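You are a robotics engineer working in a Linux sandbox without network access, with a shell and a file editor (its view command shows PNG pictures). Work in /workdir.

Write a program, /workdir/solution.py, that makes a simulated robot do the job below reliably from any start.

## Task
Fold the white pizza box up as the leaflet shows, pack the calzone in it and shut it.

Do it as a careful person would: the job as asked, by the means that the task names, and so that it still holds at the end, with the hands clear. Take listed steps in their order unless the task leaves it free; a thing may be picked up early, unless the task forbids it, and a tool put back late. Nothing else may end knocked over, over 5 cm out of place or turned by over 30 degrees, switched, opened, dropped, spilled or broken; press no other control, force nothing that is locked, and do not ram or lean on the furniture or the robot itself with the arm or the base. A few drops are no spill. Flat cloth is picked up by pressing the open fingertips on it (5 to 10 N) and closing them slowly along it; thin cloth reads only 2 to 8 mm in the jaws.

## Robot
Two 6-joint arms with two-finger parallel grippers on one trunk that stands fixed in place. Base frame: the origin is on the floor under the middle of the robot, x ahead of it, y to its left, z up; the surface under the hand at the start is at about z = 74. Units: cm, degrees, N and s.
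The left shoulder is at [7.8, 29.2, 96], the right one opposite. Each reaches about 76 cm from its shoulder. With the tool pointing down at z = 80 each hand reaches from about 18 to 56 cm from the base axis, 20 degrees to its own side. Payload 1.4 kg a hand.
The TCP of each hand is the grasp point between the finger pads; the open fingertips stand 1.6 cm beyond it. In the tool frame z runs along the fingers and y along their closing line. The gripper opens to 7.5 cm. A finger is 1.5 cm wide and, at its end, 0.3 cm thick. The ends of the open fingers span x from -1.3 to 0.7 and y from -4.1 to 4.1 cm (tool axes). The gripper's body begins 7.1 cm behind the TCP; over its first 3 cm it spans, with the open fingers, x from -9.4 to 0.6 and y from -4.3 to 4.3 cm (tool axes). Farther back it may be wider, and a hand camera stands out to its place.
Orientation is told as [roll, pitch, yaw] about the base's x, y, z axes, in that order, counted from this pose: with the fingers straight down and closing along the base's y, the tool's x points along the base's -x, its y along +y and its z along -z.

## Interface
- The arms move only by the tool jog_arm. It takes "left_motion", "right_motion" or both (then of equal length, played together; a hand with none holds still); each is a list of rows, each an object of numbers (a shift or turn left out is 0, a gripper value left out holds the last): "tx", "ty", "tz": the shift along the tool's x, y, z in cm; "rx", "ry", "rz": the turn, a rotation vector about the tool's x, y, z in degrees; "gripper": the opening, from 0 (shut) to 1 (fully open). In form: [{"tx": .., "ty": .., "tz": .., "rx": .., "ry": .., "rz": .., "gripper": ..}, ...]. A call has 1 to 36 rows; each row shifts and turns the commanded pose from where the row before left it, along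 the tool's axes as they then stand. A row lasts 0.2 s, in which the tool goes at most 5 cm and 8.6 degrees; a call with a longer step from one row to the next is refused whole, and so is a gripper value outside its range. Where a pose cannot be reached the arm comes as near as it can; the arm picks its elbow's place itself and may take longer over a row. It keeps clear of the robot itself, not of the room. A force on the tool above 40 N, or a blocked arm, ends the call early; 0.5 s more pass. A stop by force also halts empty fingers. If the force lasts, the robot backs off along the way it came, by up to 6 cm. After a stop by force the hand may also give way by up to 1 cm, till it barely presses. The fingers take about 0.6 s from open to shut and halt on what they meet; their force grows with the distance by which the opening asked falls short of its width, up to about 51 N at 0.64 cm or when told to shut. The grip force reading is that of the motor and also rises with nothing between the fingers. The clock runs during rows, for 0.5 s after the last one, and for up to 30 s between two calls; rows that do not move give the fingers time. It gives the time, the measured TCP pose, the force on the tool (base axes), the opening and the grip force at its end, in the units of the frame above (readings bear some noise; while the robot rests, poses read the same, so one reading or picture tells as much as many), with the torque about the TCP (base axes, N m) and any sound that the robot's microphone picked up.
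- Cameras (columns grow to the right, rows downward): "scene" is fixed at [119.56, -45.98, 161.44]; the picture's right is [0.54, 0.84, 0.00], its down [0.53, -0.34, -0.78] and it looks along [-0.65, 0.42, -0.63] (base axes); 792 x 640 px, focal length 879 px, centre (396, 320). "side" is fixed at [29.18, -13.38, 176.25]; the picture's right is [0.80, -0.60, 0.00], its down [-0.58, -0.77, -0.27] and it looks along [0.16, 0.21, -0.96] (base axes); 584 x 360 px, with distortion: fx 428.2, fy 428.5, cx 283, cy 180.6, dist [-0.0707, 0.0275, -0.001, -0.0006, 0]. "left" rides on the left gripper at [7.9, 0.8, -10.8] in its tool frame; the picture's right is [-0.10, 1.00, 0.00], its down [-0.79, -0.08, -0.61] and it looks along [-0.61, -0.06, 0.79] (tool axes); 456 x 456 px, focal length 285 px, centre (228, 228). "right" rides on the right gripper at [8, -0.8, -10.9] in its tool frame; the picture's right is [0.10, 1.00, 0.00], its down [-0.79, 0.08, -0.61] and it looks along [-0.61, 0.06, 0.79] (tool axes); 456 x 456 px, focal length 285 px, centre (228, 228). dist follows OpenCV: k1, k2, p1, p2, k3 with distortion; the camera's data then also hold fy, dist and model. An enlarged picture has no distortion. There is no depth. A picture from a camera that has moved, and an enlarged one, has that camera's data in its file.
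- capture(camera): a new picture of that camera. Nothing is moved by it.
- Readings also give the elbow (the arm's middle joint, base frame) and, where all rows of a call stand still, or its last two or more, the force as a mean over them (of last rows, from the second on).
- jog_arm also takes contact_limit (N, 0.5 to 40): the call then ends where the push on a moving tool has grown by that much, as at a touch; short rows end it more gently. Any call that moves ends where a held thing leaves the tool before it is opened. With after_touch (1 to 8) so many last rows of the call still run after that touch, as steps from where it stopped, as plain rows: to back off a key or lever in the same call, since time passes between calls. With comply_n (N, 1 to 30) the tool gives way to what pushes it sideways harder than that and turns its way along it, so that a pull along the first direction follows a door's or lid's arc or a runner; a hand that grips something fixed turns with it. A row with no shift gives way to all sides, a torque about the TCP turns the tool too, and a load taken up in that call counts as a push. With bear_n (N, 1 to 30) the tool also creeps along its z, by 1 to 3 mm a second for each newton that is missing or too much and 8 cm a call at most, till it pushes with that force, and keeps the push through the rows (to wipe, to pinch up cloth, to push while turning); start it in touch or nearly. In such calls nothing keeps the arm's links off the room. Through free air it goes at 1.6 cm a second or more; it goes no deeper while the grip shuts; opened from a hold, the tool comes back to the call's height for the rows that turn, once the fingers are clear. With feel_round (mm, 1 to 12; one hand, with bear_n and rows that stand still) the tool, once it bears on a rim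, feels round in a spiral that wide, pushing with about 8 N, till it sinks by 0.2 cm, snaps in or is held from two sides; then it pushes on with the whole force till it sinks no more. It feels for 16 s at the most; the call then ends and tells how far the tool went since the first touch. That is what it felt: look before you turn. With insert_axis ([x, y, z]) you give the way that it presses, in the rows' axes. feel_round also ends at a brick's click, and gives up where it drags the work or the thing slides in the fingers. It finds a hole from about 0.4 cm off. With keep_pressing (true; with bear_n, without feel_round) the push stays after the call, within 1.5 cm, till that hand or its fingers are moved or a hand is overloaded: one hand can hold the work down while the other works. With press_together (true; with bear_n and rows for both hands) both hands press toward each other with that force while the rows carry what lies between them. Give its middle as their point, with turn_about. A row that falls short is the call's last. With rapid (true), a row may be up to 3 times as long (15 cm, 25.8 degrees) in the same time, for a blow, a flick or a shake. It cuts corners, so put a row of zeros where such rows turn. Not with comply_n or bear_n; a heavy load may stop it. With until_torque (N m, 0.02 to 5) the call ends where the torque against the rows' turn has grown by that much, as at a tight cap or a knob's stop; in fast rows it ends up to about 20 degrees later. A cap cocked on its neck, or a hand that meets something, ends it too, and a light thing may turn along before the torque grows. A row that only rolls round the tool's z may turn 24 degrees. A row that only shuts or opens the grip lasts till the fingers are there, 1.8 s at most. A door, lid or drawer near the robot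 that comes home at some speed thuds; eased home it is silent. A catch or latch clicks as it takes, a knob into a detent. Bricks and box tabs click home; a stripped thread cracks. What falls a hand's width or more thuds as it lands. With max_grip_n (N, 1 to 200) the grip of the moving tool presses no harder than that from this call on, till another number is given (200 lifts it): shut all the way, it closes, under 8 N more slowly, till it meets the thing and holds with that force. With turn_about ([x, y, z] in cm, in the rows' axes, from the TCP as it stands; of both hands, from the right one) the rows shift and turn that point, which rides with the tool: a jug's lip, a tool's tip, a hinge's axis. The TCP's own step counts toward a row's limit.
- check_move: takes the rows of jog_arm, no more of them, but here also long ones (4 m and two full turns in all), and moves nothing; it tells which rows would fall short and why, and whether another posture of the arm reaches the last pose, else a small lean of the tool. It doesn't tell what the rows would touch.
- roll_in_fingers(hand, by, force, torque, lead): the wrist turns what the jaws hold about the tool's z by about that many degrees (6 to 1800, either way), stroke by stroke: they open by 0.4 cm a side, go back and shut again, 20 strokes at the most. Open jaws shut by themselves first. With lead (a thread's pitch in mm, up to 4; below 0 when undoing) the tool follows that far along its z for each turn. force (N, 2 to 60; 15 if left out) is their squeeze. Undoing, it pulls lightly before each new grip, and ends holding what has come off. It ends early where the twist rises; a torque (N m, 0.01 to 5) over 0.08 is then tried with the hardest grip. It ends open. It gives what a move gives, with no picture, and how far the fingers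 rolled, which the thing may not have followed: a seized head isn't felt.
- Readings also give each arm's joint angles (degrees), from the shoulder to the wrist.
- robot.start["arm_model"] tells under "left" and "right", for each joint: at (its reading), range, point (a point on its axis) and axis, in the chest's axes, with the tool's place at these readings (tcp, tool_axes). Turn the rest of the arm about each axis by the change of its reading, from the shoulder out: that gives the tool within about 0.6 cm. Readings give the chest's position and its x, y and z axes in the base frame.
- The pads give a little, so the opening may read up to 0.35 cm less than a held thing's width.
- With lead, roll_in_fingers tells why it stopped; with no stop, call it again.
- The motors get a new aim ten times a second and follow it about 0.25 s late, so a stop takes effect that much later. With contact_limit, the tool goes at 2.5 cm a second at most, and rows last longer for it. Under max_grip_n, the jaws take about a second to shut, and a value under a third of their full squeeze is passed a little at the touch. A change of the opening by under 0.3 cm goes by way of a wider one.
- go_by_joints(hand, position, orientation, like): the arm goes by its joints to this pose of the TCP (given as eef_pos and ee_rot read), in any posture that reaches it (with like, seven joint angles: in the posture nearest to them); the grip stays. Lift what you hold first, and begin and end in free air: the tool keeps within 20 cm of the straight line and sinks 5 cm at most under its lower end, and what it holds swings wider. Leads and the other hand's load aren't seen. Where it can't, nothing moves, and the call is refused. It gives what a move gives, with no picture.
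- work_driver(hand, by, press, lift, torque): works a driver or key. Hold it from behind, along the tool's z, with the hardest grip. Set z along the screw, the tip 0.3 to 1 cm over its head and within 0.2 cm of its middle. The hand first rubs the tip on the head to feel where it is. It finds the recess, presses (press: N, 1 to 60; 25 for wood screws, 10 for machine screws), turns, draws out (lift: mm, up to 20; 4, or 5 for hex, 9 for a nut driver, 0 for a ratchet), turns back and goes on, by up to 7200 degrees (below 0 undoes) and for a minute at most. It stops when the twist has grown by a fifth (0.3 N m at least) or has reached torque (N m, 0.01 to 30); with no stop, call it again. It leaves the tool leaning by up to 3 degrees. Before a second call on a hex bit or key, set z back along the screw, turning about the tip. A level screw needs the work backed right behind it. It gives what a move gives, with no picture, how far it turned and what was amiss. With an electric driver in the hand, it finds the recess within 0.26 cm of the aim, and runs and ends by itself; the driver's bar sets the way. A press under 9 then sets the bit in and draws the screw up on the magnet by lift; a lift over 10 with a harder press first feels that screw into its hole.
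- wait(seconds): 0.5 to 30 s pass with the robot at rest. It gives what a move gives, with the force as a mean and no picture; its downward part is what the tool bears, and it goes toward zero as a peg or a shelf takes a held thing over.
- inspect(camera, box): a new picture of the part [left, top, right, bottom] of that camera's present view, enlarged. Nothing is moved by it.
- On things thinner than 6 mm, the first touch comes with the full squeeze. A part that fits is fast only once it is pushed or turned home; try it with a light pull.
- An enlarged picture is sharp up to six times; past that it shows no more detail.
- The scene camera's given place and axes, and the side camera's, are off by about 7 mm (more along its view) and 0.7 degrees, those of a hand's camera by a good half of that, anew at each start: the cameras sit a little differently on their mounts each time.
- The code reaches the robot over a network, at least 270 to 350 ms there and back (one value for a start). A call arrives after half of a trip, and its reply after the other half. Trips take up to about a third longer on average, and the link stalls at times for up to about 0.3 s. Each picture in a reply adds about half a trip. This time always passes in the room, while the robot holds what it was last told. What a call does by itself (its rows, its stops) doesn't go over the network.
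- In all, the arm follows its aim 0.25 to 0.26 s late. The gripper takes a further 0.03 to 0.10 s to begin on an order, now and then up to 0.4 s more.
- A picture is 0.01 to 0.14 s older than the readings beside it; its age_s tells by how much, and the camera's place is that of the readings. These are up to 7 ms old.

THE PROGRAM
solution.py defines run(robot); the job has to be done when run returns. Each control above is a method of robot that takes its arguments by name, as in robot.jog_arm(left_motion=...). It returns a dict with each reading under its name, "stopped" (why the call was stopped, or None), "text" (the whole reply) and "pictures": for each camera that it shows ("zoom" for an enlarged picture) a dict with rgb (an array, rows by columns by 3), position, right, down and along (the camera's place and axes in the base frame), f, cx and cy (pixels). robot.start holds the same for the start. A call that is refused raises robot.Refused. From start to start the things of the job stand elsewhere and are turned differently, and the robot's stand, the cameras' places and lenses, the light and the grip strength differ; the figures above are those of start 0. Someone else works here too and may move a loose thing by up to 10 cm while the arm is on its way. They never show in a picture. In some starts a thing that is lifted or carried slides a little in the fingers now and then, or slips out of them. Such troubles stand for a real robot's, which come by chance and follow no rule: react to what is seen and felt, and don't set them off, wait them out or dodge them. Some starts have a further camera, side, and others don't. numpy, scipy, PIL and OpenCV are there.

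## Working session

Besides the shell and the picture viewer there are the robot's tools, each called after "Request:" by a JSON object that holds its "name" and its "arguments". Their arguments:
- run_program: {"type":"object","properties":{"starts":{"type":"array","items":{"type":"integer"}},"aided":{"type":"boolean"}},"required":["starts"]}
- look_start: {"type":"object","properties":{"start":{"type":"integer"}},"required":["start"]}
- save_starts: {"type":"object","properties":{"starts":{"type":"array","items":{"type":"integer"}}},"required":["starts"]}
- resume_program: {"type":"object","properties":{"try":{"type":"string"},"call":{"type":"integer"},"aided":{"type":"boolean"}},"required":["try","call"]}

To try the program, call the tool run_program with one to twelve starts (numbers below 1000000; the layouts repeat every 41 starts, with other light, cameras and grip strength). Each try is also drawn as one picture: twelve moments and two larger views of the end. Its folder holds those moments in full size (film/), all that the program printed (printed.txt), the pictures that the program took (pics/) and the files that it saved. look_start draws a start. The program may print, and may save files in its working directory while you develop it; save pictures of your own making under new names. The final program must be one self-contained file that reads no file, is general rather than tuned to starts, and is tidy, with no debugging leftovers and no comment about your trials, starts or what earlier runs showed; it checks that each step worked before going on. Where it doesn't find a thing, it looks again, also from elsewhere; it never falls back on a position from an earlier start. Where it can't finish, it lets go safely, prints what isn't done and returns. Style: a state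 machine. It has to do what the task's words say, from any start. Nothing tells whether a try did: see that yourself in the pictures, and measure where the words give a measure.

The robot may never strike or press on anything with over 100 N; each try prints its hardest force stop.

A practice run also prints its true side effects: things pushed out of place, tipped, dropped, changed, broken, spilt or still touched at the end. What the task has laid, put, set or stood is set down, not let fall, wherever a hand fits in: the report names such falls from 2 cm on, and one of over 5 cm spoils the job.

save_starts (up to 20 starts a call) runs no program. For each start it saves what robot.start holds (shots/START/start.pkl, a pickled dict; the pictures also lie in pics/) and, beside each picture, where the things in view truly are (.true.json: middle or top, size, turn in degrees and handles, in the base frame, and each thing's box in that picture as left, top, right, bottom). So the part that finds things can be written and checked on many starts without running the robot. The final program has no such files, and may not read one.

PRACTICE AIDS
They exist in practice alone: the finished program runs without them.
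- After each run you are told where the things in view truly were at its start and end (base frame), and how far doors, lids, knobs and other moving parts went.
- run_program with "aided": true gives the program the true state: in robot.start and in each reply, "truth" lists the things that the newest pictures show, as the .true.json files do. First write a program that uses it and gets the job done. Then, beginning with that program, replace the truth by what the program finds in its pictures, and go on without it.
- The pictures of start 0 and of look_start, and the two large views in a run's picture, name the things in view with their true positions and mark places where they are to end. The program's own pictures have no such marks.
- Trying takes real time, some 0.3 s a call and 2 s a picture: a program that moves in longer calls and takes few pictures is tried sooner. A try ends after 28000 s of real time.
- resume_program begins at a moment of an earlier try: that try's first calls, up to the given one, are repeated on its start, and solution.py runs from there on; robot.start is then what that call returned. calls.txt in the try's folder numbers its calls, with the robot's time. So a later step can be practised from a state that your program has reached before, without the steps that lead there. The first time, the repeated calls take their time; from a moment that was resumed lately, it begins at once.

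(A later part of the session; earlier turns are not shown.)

```bash
cd /workdir; cat src/k_job.py
```

```text
# ---------------------------------------------------------------- the job

FRONT = carried_by('front wall')
EARS = [f'{side} {end} ear' for end in ENDS for side in SIDES]
WINGS = [f'{side} lid wing' for side in SIDES]
LATCHED = {'front wall': 90, 'wall top': 80, 'inner wall': 100, 'left side': 89, 'right side': 89,
           'left front ear': 90, 'right front ear': 90}
SHUT = {'back wall': 88, 'lid': 93, 'lid flap': 86, **dict.fromkeys(WINGS, 90)}
CREASED = 18
SOFT_GRIP = 5
# What each state is to bring about, and how often it may be entered.
STATES = {
    'survey': ('finding the blank, the leaflet and the board', 3),
    'calibrate': ('measuring the arms against the blank', 3),
    'crease_front': ('creasing the inner wall', 9),
    'raise_sides': ('raising the side walls', 20),
    'fold_ears': ('folding the ears in', 16),
    'raise_front': ('raising the front wall', 8),
    'roll_front': ('rolling the inner wall in and latching it', 9),
    'fold_flap': ('folding the flap of the lid', 10),
    'fold_wings': ('folding the wings of the lid', 22),
    'raise_lid': ('raising the back wall and the lid', 7),
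    'pack': ('packing the calzone', 9),
    'shut_lid': ('shutting the lid', 7),
    'finish': ('clearing the hands', 3),
    'recover': ('getting clear and finding the box again', 25)}


class Job(Worker):
    """The state machine. Each state takes one step, looks at the outcome and names the state that follows."""

    def __init__(self, robot):
        super().__init__(robot)
        self.views, self.strokes, self.interrupted = [], Counter(), 'survey'

    def run(self, state='survey'):
        visits = Counter()
        while state:
            visits[state] += 1
            if visits[state] > STATES[state][1]:
                return self.give_up(self.interrupted if state == 'recover' else state)
            try:
                following = getattr(self, state)()
            except (Trouble, self.hands.robot.Refused) as trouble:
                print(f'Trouble while {STATES[state][0]}: {trouble}')
                self.interrupted = self.interrupted if state == 'recover' else state
                self.whim += 0.7
                following = 'recover'
            if 'recover' not in (state, following):
                self.whim = 0.0
            state = following
        print('The box is folded, the calzone is in it and the lid is shut.')

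    def give_up(self, state):
        with suppress(Trouble, self.hands.robot.Refused):
            self.let_go()
        left = list(STATES)[list(STATES).index(state):-2] or [state]
        print('Not done: ' + '; '.join(STATES[name][0] for name in left) + '.')

    def recover(self):
        self.let_go()
        if self.edge:
            self.look(self.box)
        return self.interrupted

    def survey(self):
        """Find the blank and what stands round it, from more lookouts if the first are not enough."""
        views = []
        for k, posture in enumerate(LOOKOUTS):
            views += self.lookout(posture)
            if k in (0, 3):
                views += [self.eyes.take(camera) for camera in self.eyes.fixed]
            self.box = self.eyes.find_blank(views) if k else None
            if self.box and self.find_things(views):
                self.views = views
                return 'calibrate'
        raise Trouble('they are not all to be seen')

    def find_things(self, views):
        views = [view.without(map(self.box.outline, NAMES)) for view in views]
        self.leaflet, self.board = find_leaflet(views), find_board(views)
        return self.leaflet is not None and self.board is not None

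    def calibrate(self):
        """Each hand looks at the blank from many sides, which tells how its arm and its camera err."""
        views, targets = self.views, self.box.at(np.array([0, -9, 9, 0, 0]), np.array([0, 0, 0, -12, 18]))
        points = edges_of(self.box, self.box.middle + Z * 99).points
        for hand in HANDS:
            plans = [plan for plan in self.outlooks(hand, targets, (24, 32), 300) if self.in_sight(plan, points).sum() > 70]
            for plan in tour(plans, self.hands.joints(hand), 8):
                with suppress(Trouble):
                    self.approach(plan)
                    views.append(self.eyes.take(hand, self.screens))
                    self.box = self.eyes.align(views, views[-1:], self.box)
                    for each in HANDS:
                        self.hands.settle(each)
        views = [view for view in views if self.eyes.shows(view, self.box)]
        if min(sum(view.camera == hand for view in views) for hand in HANDS) < 4 or not self.find_things(views):
            return 'survey'
        self.box = self.eyes.align(views, [], self.box)
        self.edge = find_edge([view.without(map(self.box.outline, NAMES), self.things) for view in views], self.box, self.leaflet[2] + 90)
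        self.views = []
        return 'crease_front' if self.edge else 'survey'

    def crease_front(self):
        """The inner wall's edge is bent up now, while a hand still has room to pinch it."""
        if sum(self.box.angles[name] for name in FRONT) > CREASED:
            return 'raise_sides'
        self.break_crease('inner wall')
        return 'crease_front'

    def wanting(self, names, angle, ease):
        """Those of these creases that are not folded far enough; each stroke on one lowers the demand."""
        return [name for name in names if self.box.angles[name] < angle - ease * min(self.strokes[name], 3)]

    def raise_sides(self):
        for name in self.wanting(['left side', 'right side'], 84, 4)[:1]:
            if self.box.angles[name] < CREASED:
                self.break_crease(name)
            else:
                self.sweep(partial(side_sweep, name=name, top=152 + 6 * min(self.strokes[name], 2)), name, 25, 85)
                self.strokes[name] += 1
            return 'raise_sides'
        return 'fold_ears'

    def fold_ears(self):
        names, hands = self.wanting(EARS, 88, 3), self.hands
        if not names:
            return 'raise_front'
        name = min(names, key=lambda name: self.choose(ear_sweep(self.box, name))[0])
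        hand, path, _ = self.begin(partial(ear_sweep, name=name))
        self.come_down(hand, path)
        hands.move(hand, path[2:4], 1.0)
        hands.track({hand: path[4:-2]}, 4)
        hands.wait(15)
        hands.move(hand, path[-2:], 1.5)
        hands.settle(hand)
        self.strokes[name] += 1
        self.look(self.box.folded({name: 92}), [name])
        return 'fold_ears'

    def raise_front(self):
        hands = self.hands
        if self.box.angles['front wall'] > 35:
            return 'roll_front'
        hand, path, _ = self.begin(partial(front_stroke, ways=raise_ways),
                                   lambda box: front_stroke(box.folded({'front wall': 52}), roll_ways))
        self.come_down(hand, path)
        hands.move(hand, path[2:5], 1.0)
        hands.track({hand: path[5:]})
        hands.wait(10)
        end = path[-1]._replace(force=NO_FORCE)
        hands.move(hand, [end._replace(tip=end.tip + Z * up - self.box.v * out) for up, out in ((1.5, 1), (3, 4), (3, 8))], 1.5)
        hands.settle(hand)
        self.look(self.box.folded({'front wall': 52, 'wall top': 32, 'inner wall': 28}), ['front wall', 'inner wall'])
        return 'raise_front'

    def roll_front(self):
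        """Roll the inner wall in, squeeze the double wall flat, and stroke its inside down until the tabs click home."""
        hands, box = self.hands, self.box
        if box.angles['front wall'] > 82 and bend_of(box) > 165:
            return 'fold_flap'
        hand, path, _ = self.begin(partial(front_stroke, ways=roll_ways))
        box, clicks = self.box, hands.clicks
        self.come_down(hand, path)
        hands.move(hand, path[2:4], 1.0)
        hands.track({hand: path[4:]}, 7, free=box.v, max_grip_n=20)
        wall = Pose(box.at(0, -8.7, path[-1].tip[2] - TABLE), path[-1].axes, 0, NO_FORCE)
        for rise in (0.5, 1.8, 1.8):
            grip = wall._replace(tip=wall.tip + Z * rise)
            hands.move(hand, [shut_jaws(grip, 1.9)] * 2 * (rise > 1) + [grip] * 6, 1.5, max_grip_n=50)
            for out, down in ((6, 4), (10, 8), (10, 12), (14, 16), (14, 22)):
                if hands.clicks < clicks + 2:
                    hands.move(hand, [grip._replace(force=-Z * down - box.v * out)] * 5, max_grip_n=7)
            if hands.clicks >= clicks + 2:
                break
        hands.move(hand, [shut_jaws(wall, 3)] * 4 + [wall._replace(gap=3, tip=wall.tip + Z * HOVER)], max_grip_n=FULL_GRIP)
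        hands.settle(hand)
        sprung = {'front wall': 53, 'wall top': 46, 'inner wall': 55}
        self.look(self.box.folded(LATCHED if hands.clicks > clicks else sprung), ['front wall', 'inner wall'])
        return 'roll_front'

    def fold_flap(self):
        """The flap is folded only part of the way, as its spring is what holds the lid shut."""
        if self.box.angles['lid flap'] < CREASED:
            self.break_crease('lid flap')
        elif self.wanting(['lid flap'], 52, 4):
            self.sweep(partial(lid_sweep, name='lid flap', top=110 + 10 * min(self.strokes['lid flap'], 2)), 'lid flap', 3, 62)
            self.strokes['lid flap'] += 1
        else:
            return 'fold_wings'
        return 'fold_flap'

    def fold_wings(self):
        names = self.wanting(WINGS, 86, 2)
        if not names:
            return 'raise_lid'
        name = max(names, key=self.box.angles.get)
        if self.box.angles[name] < CREASED:
            self.break_crease(name)
        else:
            self.sweep(partial(lid_sweep, name=name, top=150 + 6 * min(self.strokes[name], 2)), name, 10 + 10 * min(self.strokes[name], 2), 89)
            self.strokes[name] += 1
        return 'fold_wings'

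    def raise_lid(self):
        hands = self.hands
        if slope_of(self.box) > 8:
            return 'pack'
        hand, path, _ = self.begin(hoist)
        hands.move(hand, path[1:2], 2)
        hands.move(hand, path[2:3] * 5, max_grip_n=12)
        hands.move(hand, [pose._replace(force=Z * 2) for pose in path[3:-2]], 1.5)
        hands.wait(8)
        hands.move(hand, path[-4:-6:-1], 1.5)
        loose = shut_jaws(path[-5], 2.5)
        hands.move(hand, [loose] * 4 + [loose._replace(tip=loose.tip + Z * 8)], max_grip_n=FULL_GRIP)
        hands.settle(hand)
        self.look(self.box.folded({'back wall': 14}), ['back wall'])
        return 'raise_lid'

    def see_calzone(self, views, near, span):
        """Where the calzone lies, on the board, on the table or in the box; None if these views do not show it."""
        place = find_calzone(views, near, span)
        if place is None:
            return None
        foot = np.r_[place[:2], TABLE]
        in_box = np.abs((foot - self.box.middle) @ self.box.axes).max() < 8
        return Lie(foot + Z * (CARD if in_box else BOARD * (block_gap(foot, board_blocks(self.board)[:1]) < 0)), place[2])

    def locate_calzone(self):
        """Find the calzone with the fixed cameras or from the lookouts, then from close above."""
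        views = [self.eyes.take(camera) for camera in (*self.eyes.fixed, *HANDS)]
        calzone = self.see_calzone(views, (self.board + self.box.middle) / 2, 32)
        if calzone is None:
            for hand in HANDS:
                self.travel(hand, mirrored(LOOKOUTS[2], hand), JAWS)
            views = [self.eyes.take(camera) for camera in (*self.eyes.fixed, *HANDS)]
            calzone = self.see_calzone(views, (self.board + self.box.middle) / 2, 32)
        if calzone is None:
            raise Trouble('the calzone is not to be seen')
        board = find_board(views, self.board, 14)
        self.board = self.board if board is None else board
        return self.see_calzone(views, calzone.foot, 2) or calzone

    def pack_plans(self, calzone, box):
        """The cost of packing the calzone in a box, and the best plans to pick it up and to put it down."""
        best = (np.inf, None, None)
        for arm in self.arms.values():
            for pick in feasible(arm, pick_ways(calzone), leaflet_blocks(self.leaflet), box.blocks(), most=6):
                for put in feasible(arm, put_ways(box, pick.path[2], calzone), leaflet_blocks(self.leaflet), box.blocks(), most=1):
                    best = min(best, (pick.cost / 3 + put.cost, pick, put), key=lambda plans: plans[0])
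        return best

    def pack(self):
        hands = self.hands
        calzone = self.locate_calzone()
        if np.abs((calzone.foot - self.box.middle) @ self.box.axes).max() < 4.5:
            self.contents = [Block(calzone.foot + Z * 1.5, turn(Z, calzone.yaw), np.array([6.2, 2.8, 1.5]))]
            return 'shut_lid'
        self.arrange(lambda box, _: self.pack_plans(calzone, box)[0])
        _, pick, put = self.pack_plans(calzone, self.box)
        if pick is None:
            raise Trouble('no arm reaches both the calzone and the box')
        hand = pick.hand
        self.make_way(pick)
        self.make_way(put)
        self.approach(pick)
        seen = self.see_calzone([self.eyes.take(hand)], calzone.foot, 3)
        if seen is None or np.linalg.norm(seen.foot - calzone.foot) > 2.5 or abs(wrap(seen.yaw - calzone.yaw, 180)) > 20:
            return 'pack'
        calzone = Lie(seen.foot, calzone.yaw + wrap(seen.yaw - calzone.yaw, 180))
        path = nearest_path(pick_ways(calzone), pick.path[1], 0)
        self.come_down(hand, path)
        hands.track({hand: path[2:3]}, 4)
        hands.move(hand, [shut_jaws(hands.goal[hand])] * 9, max_grip_n=SOFT_GRIP)
        hands.move(hand, [shut_jaws(path[3])], 1.5, max_grip_n=SOFT_GRIP)
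        if hands.opening(hand) > 2:
            self.travel(hand, put.q[0], 0, SOFT_GRIP)
        if hands.opening(hand) > 2:
            path = nearest_path(put_ways(self.box, path[2], calzone), put.path[1], 0)
            hands.move(hand, [shut_jaws(pose) for pose in path[1:3]], 1.5, max_grip_n=SOFT_GRIP)
            hands.move(hand, path[3:4] * 4 + path[4:], 2)
        hands.settle(hand)
        return 'pack'

    def shut_lid(self):
        """One hand brings the lid over from behind while the other tucks its flap in behind the front wall."""
        hands = self.hands
        if slope_of(self.box) > 175:
            return 'finish'
        hand, path, tuck = self.begin(shut)
        tuck, other = tuck[4:], OTHER[hand]
        self.come_down(hand, path)
        hands.move(hand, path[2:4], 1.0)
        hands.track({hand: path[4:-len(tuck)]}, 3)
        for k, (pushing, tucking) in enumerate(zip(path[-len(tuck):], tuck)):
            if k < 8:
                hands.track({hand: [pushing], other: [tucking]}, 3)
            else:
                hands.play({hand: [pushing] * 2, other: [tucking] * 2}, 1.5)
        self.pin = None
        for each in HANDS:
            hands.settle(each)
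        hands.wait(10)
        self.contents = []
        self.look(self.box.folded(SHUT), ['lid'])
        return 'shut_lid'

    def finish(self):
        for hand in HANDS:
            self.travel(hand, mirrored(PARKING[1], hand), 0)
        self.look(self.box, ['lid'])
        return None if slope_of(self.box) > 175 else 'shut_lid'


def tour(plans, start, count):
    """Some of the plans, with postures as unlike as can be, in an order that keeps the ways between them short."""
    postures, chosen = np.array([start] + [plan.q[0] for plan in plans]), [0]
    apart = np.linalg.norm((postures[:, None] - postures) * [1.5, 1.5, 1.5, 1, 1, 0.5], axis=-1)
    for _ in range(min(count, len(plans))):
        chosen.append(apart[chosen].min(0).argmax())
    order = [chosen.pop(0)]
    while chosen:
        order.append(chosen.pop(apart[order[-1], chosen].argmin()))
    return [plans[k - 1] for k in order[1:]]


def run(robot):
    Job(robot).run()
```

```bash
cd /workdir; cat src/j_work.py src/f_work.py
```

```text
# ---------------------------------------------------------------- looking and doing

LOOKOUTS = np.array([(swing, -22, 100, 85, 90, 0) for swing in (0, -40, -20, 20)], float)
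# The line of sight, in a hand camera's axes, to the part of its picture that the fingers leave free.
FREE_SIGHT = unit([0, -0.36, 1])


def mirrored(q, hand):
    return q * [1 if hand == 'left' else -1, 1, 1, 1, 1, 1]


def shut_jaws(pose, gap=0.0):
    return pose._replace(gap=gap)


class Worker(Bench):
    """The bench with eyes: it finds things, and aims each stroke by what it sees just before."""

    def __init__(self, robot):
        super().__init__(Hands(robot))
        self.eyes = Eyes(self.hands)
        self.contents = []

    def lookout(self, posture):
        """Both arms go to a posture that is high and near their shoulders; gives their pictures from there."""
        paths = {hand: [Pose(*arm.pose(q), JAWS, NO_FORCE) for q in np.linspace(self.hands.joints(hand), mirrored(posture, hand), 9)[1:]]
                 for hand, arm in self.arms.items()}
        trouble = self.hands.play(paths, 4.5)
        if trouble:
            raise Trouble(f'the arms were stopped: {trouble}')
        for hand in HANDS:
            self.hands.settle(hand)
        return [self.eyes.take(hand) for hand in HANDS]

    def outlooks(self, hand, targets, distances, most=40):
        """Plans for a hand to have one of the targets in the free part of its camera's picture."""
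        axes = attitudes((0, 20, 40), 8, 12)
        position, camera = self.eyes.mounted(hand, np.zeros(3), axes)
        tips = np.array([target - position - camera @ FREE_SIGHT * distance for target in targets for distance in distances])
        axes = np.tile(axes, (len(tips), 1, 1))
        tips = tips.reshape(-1, 3)
        high = tips[:, 2] > TABLE + HOVER
        ways = Ways(tips[high, None], axes[high, None], np.zeros(1), np.zeros((1, 3)), self.random.random(high.sum()))
        room = [block._replace(half=block.half + 2) for block in self.things + self.box.blocks()]
        return feasible(self.arms[hand], ways, room, [], most=most)

    def in_sight(self, plan, points):
        """Which of these points the camera has in the free part of its picture at a plan's start."""
        position, axes = self.eyes.mounted(plan.hand, *plan.path[0][:2])
        local = (points - position) @ axes
        x, y = (local[:, :2] / np.maximum(local[:, 2:], 0.01)).T
        return (np.abs(x) < 0.76) & (y > -0.76) & (y < np.minimum(np.abs(x) - 0.25, 0.3))

    def view_from_elsewhere(self, box, names, views):
        """A hand's picture of some panels, from another side than these views."""
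        target = np.concatenate([box.outline(name) for name in names]).mean(0)
        sides = unit(np.array([view.position for view in views if view.camera in HANDS] + [target - Z]) - target)

        def merit(plan):
            position = self.eyes.mounted(plan.hand, *plan.path[0][:2])[0]
            edges = edges_of(box, position, NAMES if 'base' in names else names)
            return (np.sqrt(edges.weights @ self.in_sight(plan, edges.points)) * min(1 - (sides @ unit(position - target)).max(), 0.15)
                    / (1 + np.abs(plan.q[0] - self.hands.joints(plan.hand)).max() / 200))

        plans = [plan for hand in HANDS for plan in self.outlooks(hand, [target], (22, 30), 25)]
        if not plans:
            raise Trouble('no hand can look at the box')
        plan = max(plans, key=merit)
        self.approach(plan)
        return self.eyes.take(plan.hand, self.screens)

    @property
    def screens(self):
        """What may stand between a camera and the box."""
        return leaflet_blocks(self.leaflet) + self.contents

    def fixed_views(self, box, margin):
        points = box.rim()
        return [self.eyes.take(camera, self.screens, points + unit(points - box.middle) * margin) for camera in self.eyes.fixed]

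    def look(self, expected, loose=()):
        """Find the box, which should be as expected but for its loose creases; look from elsewhere until that is sure."""
        self.unpin()
        self.box = expected
        views = [self.eyes.take(hand, self.screens) for hand in HANDS] + self.fixed_views(expected, 3)
        fit = self.eyes.locate(views, expected, loose)
        if 'base' in fit.unsure:
            views = views[:2] + self.fixed_views(expected, 14)
            fit = self.eyes.search(views, expected, loose)
        for _ in range(3):
            if 'base' not in fit.unsure:
                self.box = fit.box
            if not fit.unsure:
                return
            views.append(self.view_from_elsewhere(self.box, fit.unsure, views))
            fit = self.eyes.search(views, expected, loose) if 'base' in fit.unsure else self.eyes.locate(views, expected, loose, fit.box)
        if 'base' in fit.unsure:
            raise Trouble('the box is not to be seen')
        self.box = fit.box

    def aim(self, plan, ways):
        """With a hand at a plan's start, see that the box is still there; gives the plan's path for the box as it is."""
        views = [self.eyes.take(plan.hand, self.screens)]
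        fit = self.eyes.locate(views, self.box, shift=0.4)
        if fit.unsure:
            views += self.fixed_views(self.box, 3)
            fit = self.eyes.locate(views, self.box, shift=0.4)
        if 'base' in fit.unsure or np.abs(numbers_of(fit.box) - numbers_of(self.box)).max() > 15 or np.linalg.norm(fit.box.middle - self.box.middle) > 1.5:
            raise Trouble('the box is not as it was')
        self.box = fit.box
        view, first = views[0], plan.path[1]
        astray = view.slack[3:] + np.cross(np.radians(view.slack[:3]), first.tip - view.pivot)
        return nearest_path(ways(self.box), first, -astray)

    def arrange(self, rate):
        """Take the box, if need be, to a place for which rate(box, limit) is low."""
        for _ in range(3):
            goal = self.better_place(rate)
            if not goal:
                return
            for _ in range(5):
                if self.move_box(Roads(self.box, self.things, self.on_table).to(goal)):
                    break
            if rate(self.box, np.inf) < EASY + 2:
                return

    def move_box(self, road):
        """Take the box along a road as far as one hold allows. Tells whether that was all the way."""
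        for count in range(min(len(road), 14), 1, -1):
            plans = self.carry_plans(road[:count]) or self.slide_plans(road[:count])
            if plans and max(plan.cost for plan in plans) < 3 + 12 / count:
                (self.slide if len(plans) > 1 else self.carry)(plans)
                self.look(road[count - 1])
                return count == len(road)
        if len(road) > 1:
            raise Trouble('the arms cannot move the box from there')
        return True

    def carry(self, plans):
        plan, = plans
        hand, hands = plan.hand, self.hands
        self.make_way(plan)
        self.approach(plan)
        path = self.aim(plan, self.carried(plan))
        hands.move(hand, path[1:2], 2)
        hands.move(hand, path[2:3] * 5 + path[3:-2], 1.5, max_grip_n=30)
        hands.move(hand, path[-2:-1] * 4 + path[-1:], 2)
        hands.settle(hand)

    def carried(self, plan):
        """A plan's ways as they are for a box that lies a little differently."""
        middle = self.box.middle
        return lambda box: plan.ways._replace(tips=plan.ways.tips + box.middle - middle)

    def slide(self, plans):
        hands = self.hands
        self.make_way(plans[0])
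        for plan in plans:
            self.approach(plan)
        self.aim(plans[0], self.carried(plans[0]))
        for part, pace in ((slice(1, 2), 3), (slice(2, 4), 1.5), (None, 0), (slice(-2, None), 3)):
            if part is None:
                hands.track({plan.hand: with_drag(plan.path[3:-2]) for plan in plans}, free=Z)
            elif hands.play({plan.hand: plan.path[part] for plan in plans}, pace):
                raise Trouble('sliding the box was stopped')
            if pace == 3:
                for hand in HANDS:
                    hands.settle(hand)

    def begin(self, stroke, *later):
        """Get ready for stroke(box): the box within reach for it and later ones, one hand holding it if need be.

        Gives the other hand, which is then at the stroke's start, its path, and the path of the one that holds.
        """
        hands, held = self.hands, None
        self.arrange(partial(self.rate, (stroke, *later)))
        _, work, pin = self.choose(stroke(self.box))
        if work is None:
            raise Trouble('the arms do not reach there')
        self.make_way(pin or work)
        if pin:
            self.approach(pin)
            pin.path = held = self.aim(pin, lambda box: stroke(box).pins)
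            hands.move(pin.hand, held[1:2])
            hands.settle(pin.hand)
            self.pin = pin
            hands.move(pin.hand, held[2:4], 1.5)
        self.approach(work)
        return work.hand, self.aim(work, lambda box: stroke(box).ways), held

    def come_down(self, hand, path):
        self.hands.move(hand, path[1:2])
        self.hands.settle(hand)

    def break_crease(self, name):
        """Pinch a flat panel's edge up."""
        hands = self.hands
        hand, path, _ = self.begin(partial(pinch, name=name))
        self.come_down(hand, path)
        hands.move(hand, [path[2], path[3], path[3]], 1.0)
        hands.move(hand, [shut_jaws(pose) for pose in path[3:4] * 5 + path[4:8]], 1.5, max_grip_n=14)
        hands.move(hand, [path[7]._replace(force=path[7].force * 0.3)] * 5 + path[8:], 2.5, max_grip_n=FULL_GRIP)
        hands.settle(hand)
        self.look(self.box.folded({name: 22}), [name])

    def sweep(self, stroke, name, hold, rest):
        """Fold a panel well past where it is to rest, hold it there, and let it spring back."""
        hands = self.hands
        hand, path, _ = self.begin(stroke)
        self.come_down(hand, path)
        hands.move(hand, path[2:5], 1.0)
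        hands.track({hand: path[5:]})
        hands.wait(hold)
        back = [pose._replace(force=NO_FORCE, tip=pose.tip - unit(pose.force) * 0.3) for pose in path[:6:-1]]
        hands.move(hand, back + path[:1], 1.8)
        hands.settle(hand)
        self.look(self.box.folded({name: rest}), [name])

    def let_go(self):
        """Take both hands out of whatever they are in, and up."""
        for hand in sorted(HANDS, key=lambda hand: bool(self.pin and self.pin.hand == hand)):
            gap = self.hands.opening(hand)
            self.hands.settle(hand, gap + 1.5 if gap > 0.15 else 0)
            here = self.hands.goal[hand]
            rise = TABLE + HOVER + 1.5 - here.tip[2]
            if rise > 2:
                out = here._replace(tip=here.tip - here.axes[:, 2] * min(rise, 3))
                self.hands.play({hand: [here] * 4 + [out, out._replace(tip=np.r_[out.tip[:2], here.tip[2] + rise])]}, 2, max_grip_n=FULL_GRIP)
                self.hands.settle(hand)
        self.pin = None


def nearest_path(ways, pose, shift):
    """Of some ways, the one whose second pose is nearest to this, shifted."""
    axes = np.broadcast_to(ways.axes, ways.tips.shape + (3,))
    k = np.argmin(np.linalg.norm(ways.tips[:, 1] - pose.tip, axis=-1) + 10 * np.linalg.norm(axes[:, 1] - pose.axes, axis=(1, 2)))
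    return [Pose(*pose) for pose in zip(ways.tips[k] + shift, axes[k], ways.gaps, ways.forces)]


# ---------------------------------------------------------------- working with one hand while the other holds

PIN_FORCE = 16.0
SLIDE_FORCE = 9.0
HOVER = 8.5
EASY = 5.5
PARKING = np.array([(swing, -22, 100, 70, 90, 0) for swing in (0, 20, 40, 60, 80)], float)
# The box before a stroke, the ways to do it, the ways to hold the card down meanwhile, the panels that the
# fingers may touch, the room that those sweep, and the points under which the table has to be.
Stroke = namedtuple('Stroke', 'box ways pins touched swept borne near', defaults=[()])


def pin_ways(spots, costs):
    """Shut fingers come down on one of some spots of the card and press on it."""
    axes = attitudes((0, 20, 40), 8, 6)
    tips = spots[:, None] + Z * bulge(axes, -Z)[:, None]
    tips = tips[:, :, None] + Z * np.array([HOVER, 3, 0, 0])[:, None]
    cost = np.asarray(costs)[:, None] + (lean_of(axes) / 35) ** 2
    return Ways(tips.reshape(-1, 4, 3), np.tile(axes, (len(spots), 1, 1))[:, None], np.zeros(4),
                -Z * np.array([0, 0, 0, PIN_FORCE])[:, None], cost.ravel())


class Bench:
    """Both arms at work on the box, among the things that are to stay as they are."""

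    def __init__(self, hands):
        self.hands, self.arms = hands, hands.arms
        self.box = self.leaflet = self.board = self.edge = self.pin = None
        self.whim, self.random = 0.0, np.random.default_rng(0)

    @property
    def things(self):
        return leaflet_blocks(self.leaflet) + board_blocks(self.board)

    def travel(self, hand, end, gap, grip=FULL_GRIP, polite=True):
        """Take a free hand to a posture; the other makes way if it has to and can."""
        hands, arm, other = self.hands, self.arms[hand], OTHER[hand]

        def find():
            return route(arm, hands.joints(hand), end, gap, self.things, self.box.blocks(), hands.shells(other))

        stops = find()
        if stops is None and polite and not (self.pin and self.pin.hand == other):
            self.park(other, arm.shells(np.linspace(hands.joints(hand), end, 6), gap))
            stops = find()
        if stops is None:
            raise Trouble(f'no clear way for the {hand} arm')
        path, last = [], hands.joints(hand)
        for stop in stops:
            count = int(np.abs(stop - last).max() / 3) + 2
            path += [Pose(*arm.pose(q), gap, NO_FORCE) for q in np.linspace(last, stop, count)[1:]]
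            last = stop
        hands.settle(hand)
        hands.move(hand, thinned(path), 4.5, max_grip_n=grip)
        hands.settle(hand)

    def park(self, hand, shells):
        """Draw an arm up and back, well clear of these shells of the other."""
        if self.pin and self.pin.hand == hand:
            self.unpin()
        arm, gap = self.arms[hand], self.hands.goal[hand].gap
        places = PARKING * [1 if hand == 'left' else -1, 1, 1, 1, 1, 1]
        room = np.minimum(arm_gap(arm.shells(places, gap)[:, None], shells).min(1) - 6,
                          clearance(arm.balls(places, gap), self.things, self.box.blocks()))
        place = places[np.argmax(np.minimum(room, 3) - np.abs(places[:, 0]) / 60)]
        if np.abs(self.hands.joints(hand) - place).max() > 8:
            self.travel(hand, place, gap, polite=False)

    def approach(self, plan):
        self.travel(plan.hand, plan.q[0], plan.path[0].gap)

    def on_table(self, points):
        """How far points lie inside the table's near edge."""
        return points @ self.edge[0] - self.edge[1]

    def choose(self, stroke):
        """The cost of a stroke, the best plan for it, and that for the hand that holds the card down."""
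        if self.on_table(stroke.borne).min() < 1:
            return np.inf, None, None
        best, card = (np.inf, None, None), stroke.box.blocks(stroke.touched)
        ways = stroke.ways._replace(cost=stroke.ways.cost + self.whim * self.random.random(len(stroke.ways.cost)))
        for hand in HANDS:
            works = feasible(self.arms[hand], ways, self.things, card, stroke.swept, 30)
            if works and works[0].cost < best[0]:
                choice = (works[0].cost, works[0], None)
                if stroke.pins:
                    pins = feasible(self.arms[OTHER[hand]], stroke.pins, self.things, stroke.near or stroke.box.blocks(), most=600)
                    moments = np.arange(len(stroke.pins.gaps) - len(stroke.ways.gaps), len(stroke.pins.gaps))
                    choice = best_pair(works, pins, np.maximum(moments, 3))
                best = min(best, choice, key=lambda choice: choice[0])
        return best

    def better_place(self, rate):
        """The best place for the box, by rate(box, limit) and the effort to take it there; None if it may stay."""
        best, goal = rate(self.box, np.inf), None
        if best < EASY:
            return None
        roads = Roads(self.box, self.things, self.on_table)
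        efforts = roads.efforts + self.whim * self.random.random(len(roads.efforts)) + np.maximum(-roads.room, 0) * 3 + 1
        tried = np.where(roads.efforts > 0, roads.apart(self.box), 0)
        for spacing in (0.75, 0.4):
            for k in np.argsort(efforts):
                if efforts[k] + 1 >= best:
                    break
                if tried[k] >= spacing:
                    tried = np.minimum(tried, roads.apart(roads.box(k)))
                    cost = rate(roads.box(k), best - efforts[k]) + efforts[k]
                    if cost < best:
                        best, goal = cost, roads.box(k)
            if np.isfinite(best):
                return goal
        raise Trouble('there is no place for the box where the arms reach it')

    def rate(self, strokes, box, limit):
        """The cost of the hardest of these strokes on a box, as far as it is under the limit."""
        worst = 0
        for stroke in strokes:
            worst = max(worst, self.choose(stroke(box))[0])
            if worst >= limit:
                break
        return worst

    def carry_plans(self, road, walls=('left side', 'right side', 'front wall')):
        """A plan for one hand to take a standing wall, set it upright and draw the box along a road by it."""
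        heights = np.r_[HOVER - 2.5, 0, 0, [0.4] * (len(road) - 1), 0, 0, HOVER - 2.5][:, None]
        gaps = np.r_[4, 4, [0] * (len(road) + 1), 3, 3]
        choices = np.array(list(itertools.product((0, -3.5, 3.5), range(-40, 41, 10), (1, -1))))
        places, tilts, flips = choices.T[..., None]
        plans = []
        for name in walls:
            if abs(self.box.angles[name] - 90) < 24:
                stops = [box.folded({name: 92}) for box in road[:1] * 2 + road + road[-1:] * 3]
                axes, shifts = (np.array(part) for part in zip(*(box.frame(name) for box in stops)))
                hinge, out = PANELS[name].hinge, PANELS[name].out
                along = np.cross(out, Z)
                tips = shifts + apply(axes, (hinge + out * 2.6 + along * places)[:, None]) + Z * heights
                axes = axes @ tool(along * sin(tilts) - out * cos(tilts), Z * flips)[:, None]
                cost = ((places / 5) ** 2 + (tilts / 35) ** 2)[:, 0] + self.whim * self.random.random(len(tips))
                ways = Ways(tips, axes, gaps, np.zeros((len(stops), 3)), cost)
                plans += [plan for hand in HANDS for plan in feasible(self.arms[hand], ways, self.things, [])
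                          if clears(plan, stops, [name, 'wall top', 'inner wall'])]
        return sorted(plans, key=lambda plan: plan.cost)[:1]

    def make_way(self, plan):
        """Park the other arm if it is near the path of this plan."""
        if arm_gap(plan.shells, self.hands.shells(OTHER[plan.hand])).min() < 7:
            self.park(OTHER[plan.hand], plan.shells)

    def slide_plans(self, road):
        """Plans for both hands to press on the card, well apart, and take it along a road."""
        stops = road[:1] * 3 + road + road[-1:] * 2
        heights = np.r_[HOVER, 3, [0] * (len(road) + 2), HOVER]
        forces = -Z * SLIDE_FORCE * np.r_[0, 0, 0, [1] * len(road), 0, 0][:, None]
        axes = attitudes((0, 20, 40), 8, 6)
        spots = np.array(list(itertools.product((-4.5, 0, 4.5), (-5, 0, 5))) + [
            (u, v) for v, name in ((-12, 'front wall'), (12, 'back wall')) for u in (-4, 4)
            if abs(self.box.angles[name]) < 4])
        tracks = np.stack([box.at(*spots.T, CARD) for box in stops], 1)
        tracks = tracks[self.on_table(tracks).min(1) > 2]
        tips = (tracks + Z * heights[:, None])[:, None] + Z * bulge(axes, -Z)[:, None, None]
        ways = Ways(tips.reshape(-1, len(stops), 3), np.tile(axes, (len(tracks), 1, 1))[:, None], np.zeros(len(stops)),
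                    forces, np.tile((lean_of(axes) / 35) ** 2, len(tracks)))
        plans = [[plan for plan in feasible(self.arms[hand], ways, self.things, [], most=150) if clears(plan, stops)]
                 for hand in HANDS]
        if not all(plans):
            return None
        left, right = (np.array([plan.balls[2, 0] for plan in side]) for side in plans)
        apart = np.linalg.norm(left[:, None] - right, axis=-1)
        cost, *pair = best_pair(*plans, np.arange(len(stops)), np.where(apart > 9, np.maximum(4 - apart / 4, 0) ** 2, np.inf))
        return pair if np.isfinite(cost) else None

    def unpin(self):
        if self.pin:
            pin, self.pin = self.pin, None
            if arm_gap(pin.shells, self.hands.shells(OTHER[pin.hand])).min() < ARM_ROOM:
                self.pin = pin
                self.park(OTHER[pin.hand], pin.shells)
                self.pin = None
            self.hands.play({pin.hand: pin.path[2::-1]})
            self.hands.settle(pin.hand)


def clears(plan, stops, touched=()):
    """Whether an arm that moves with the box from stop to stop is clear of its other panels, at both ends."""
    return all((block_gap(plan.balls[k], stops[k].blocks(touched)) - RADII).min() > 0.2 for k in (1, -2))


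def with_drag(path):
    """A path for sliding, with the force that the table's friction takes."""
    return [pose._replace(force=pose.force + unit(pose.tip - last.tip) * 0.5 * SLIDE_FORCE)
            for last, pose in zip(path, path[1:])]


def thinned(path):
    """Every pose of a dense path that a row at full speed would end on."""
    kept = [path[0]]
    for pose, after in zip(path[1:], path[2:]):
        if Hands.rows_for(kept[-1], after, 4.5) > 1:
            kept.append(pose)
    return kept + path[-1:]
```

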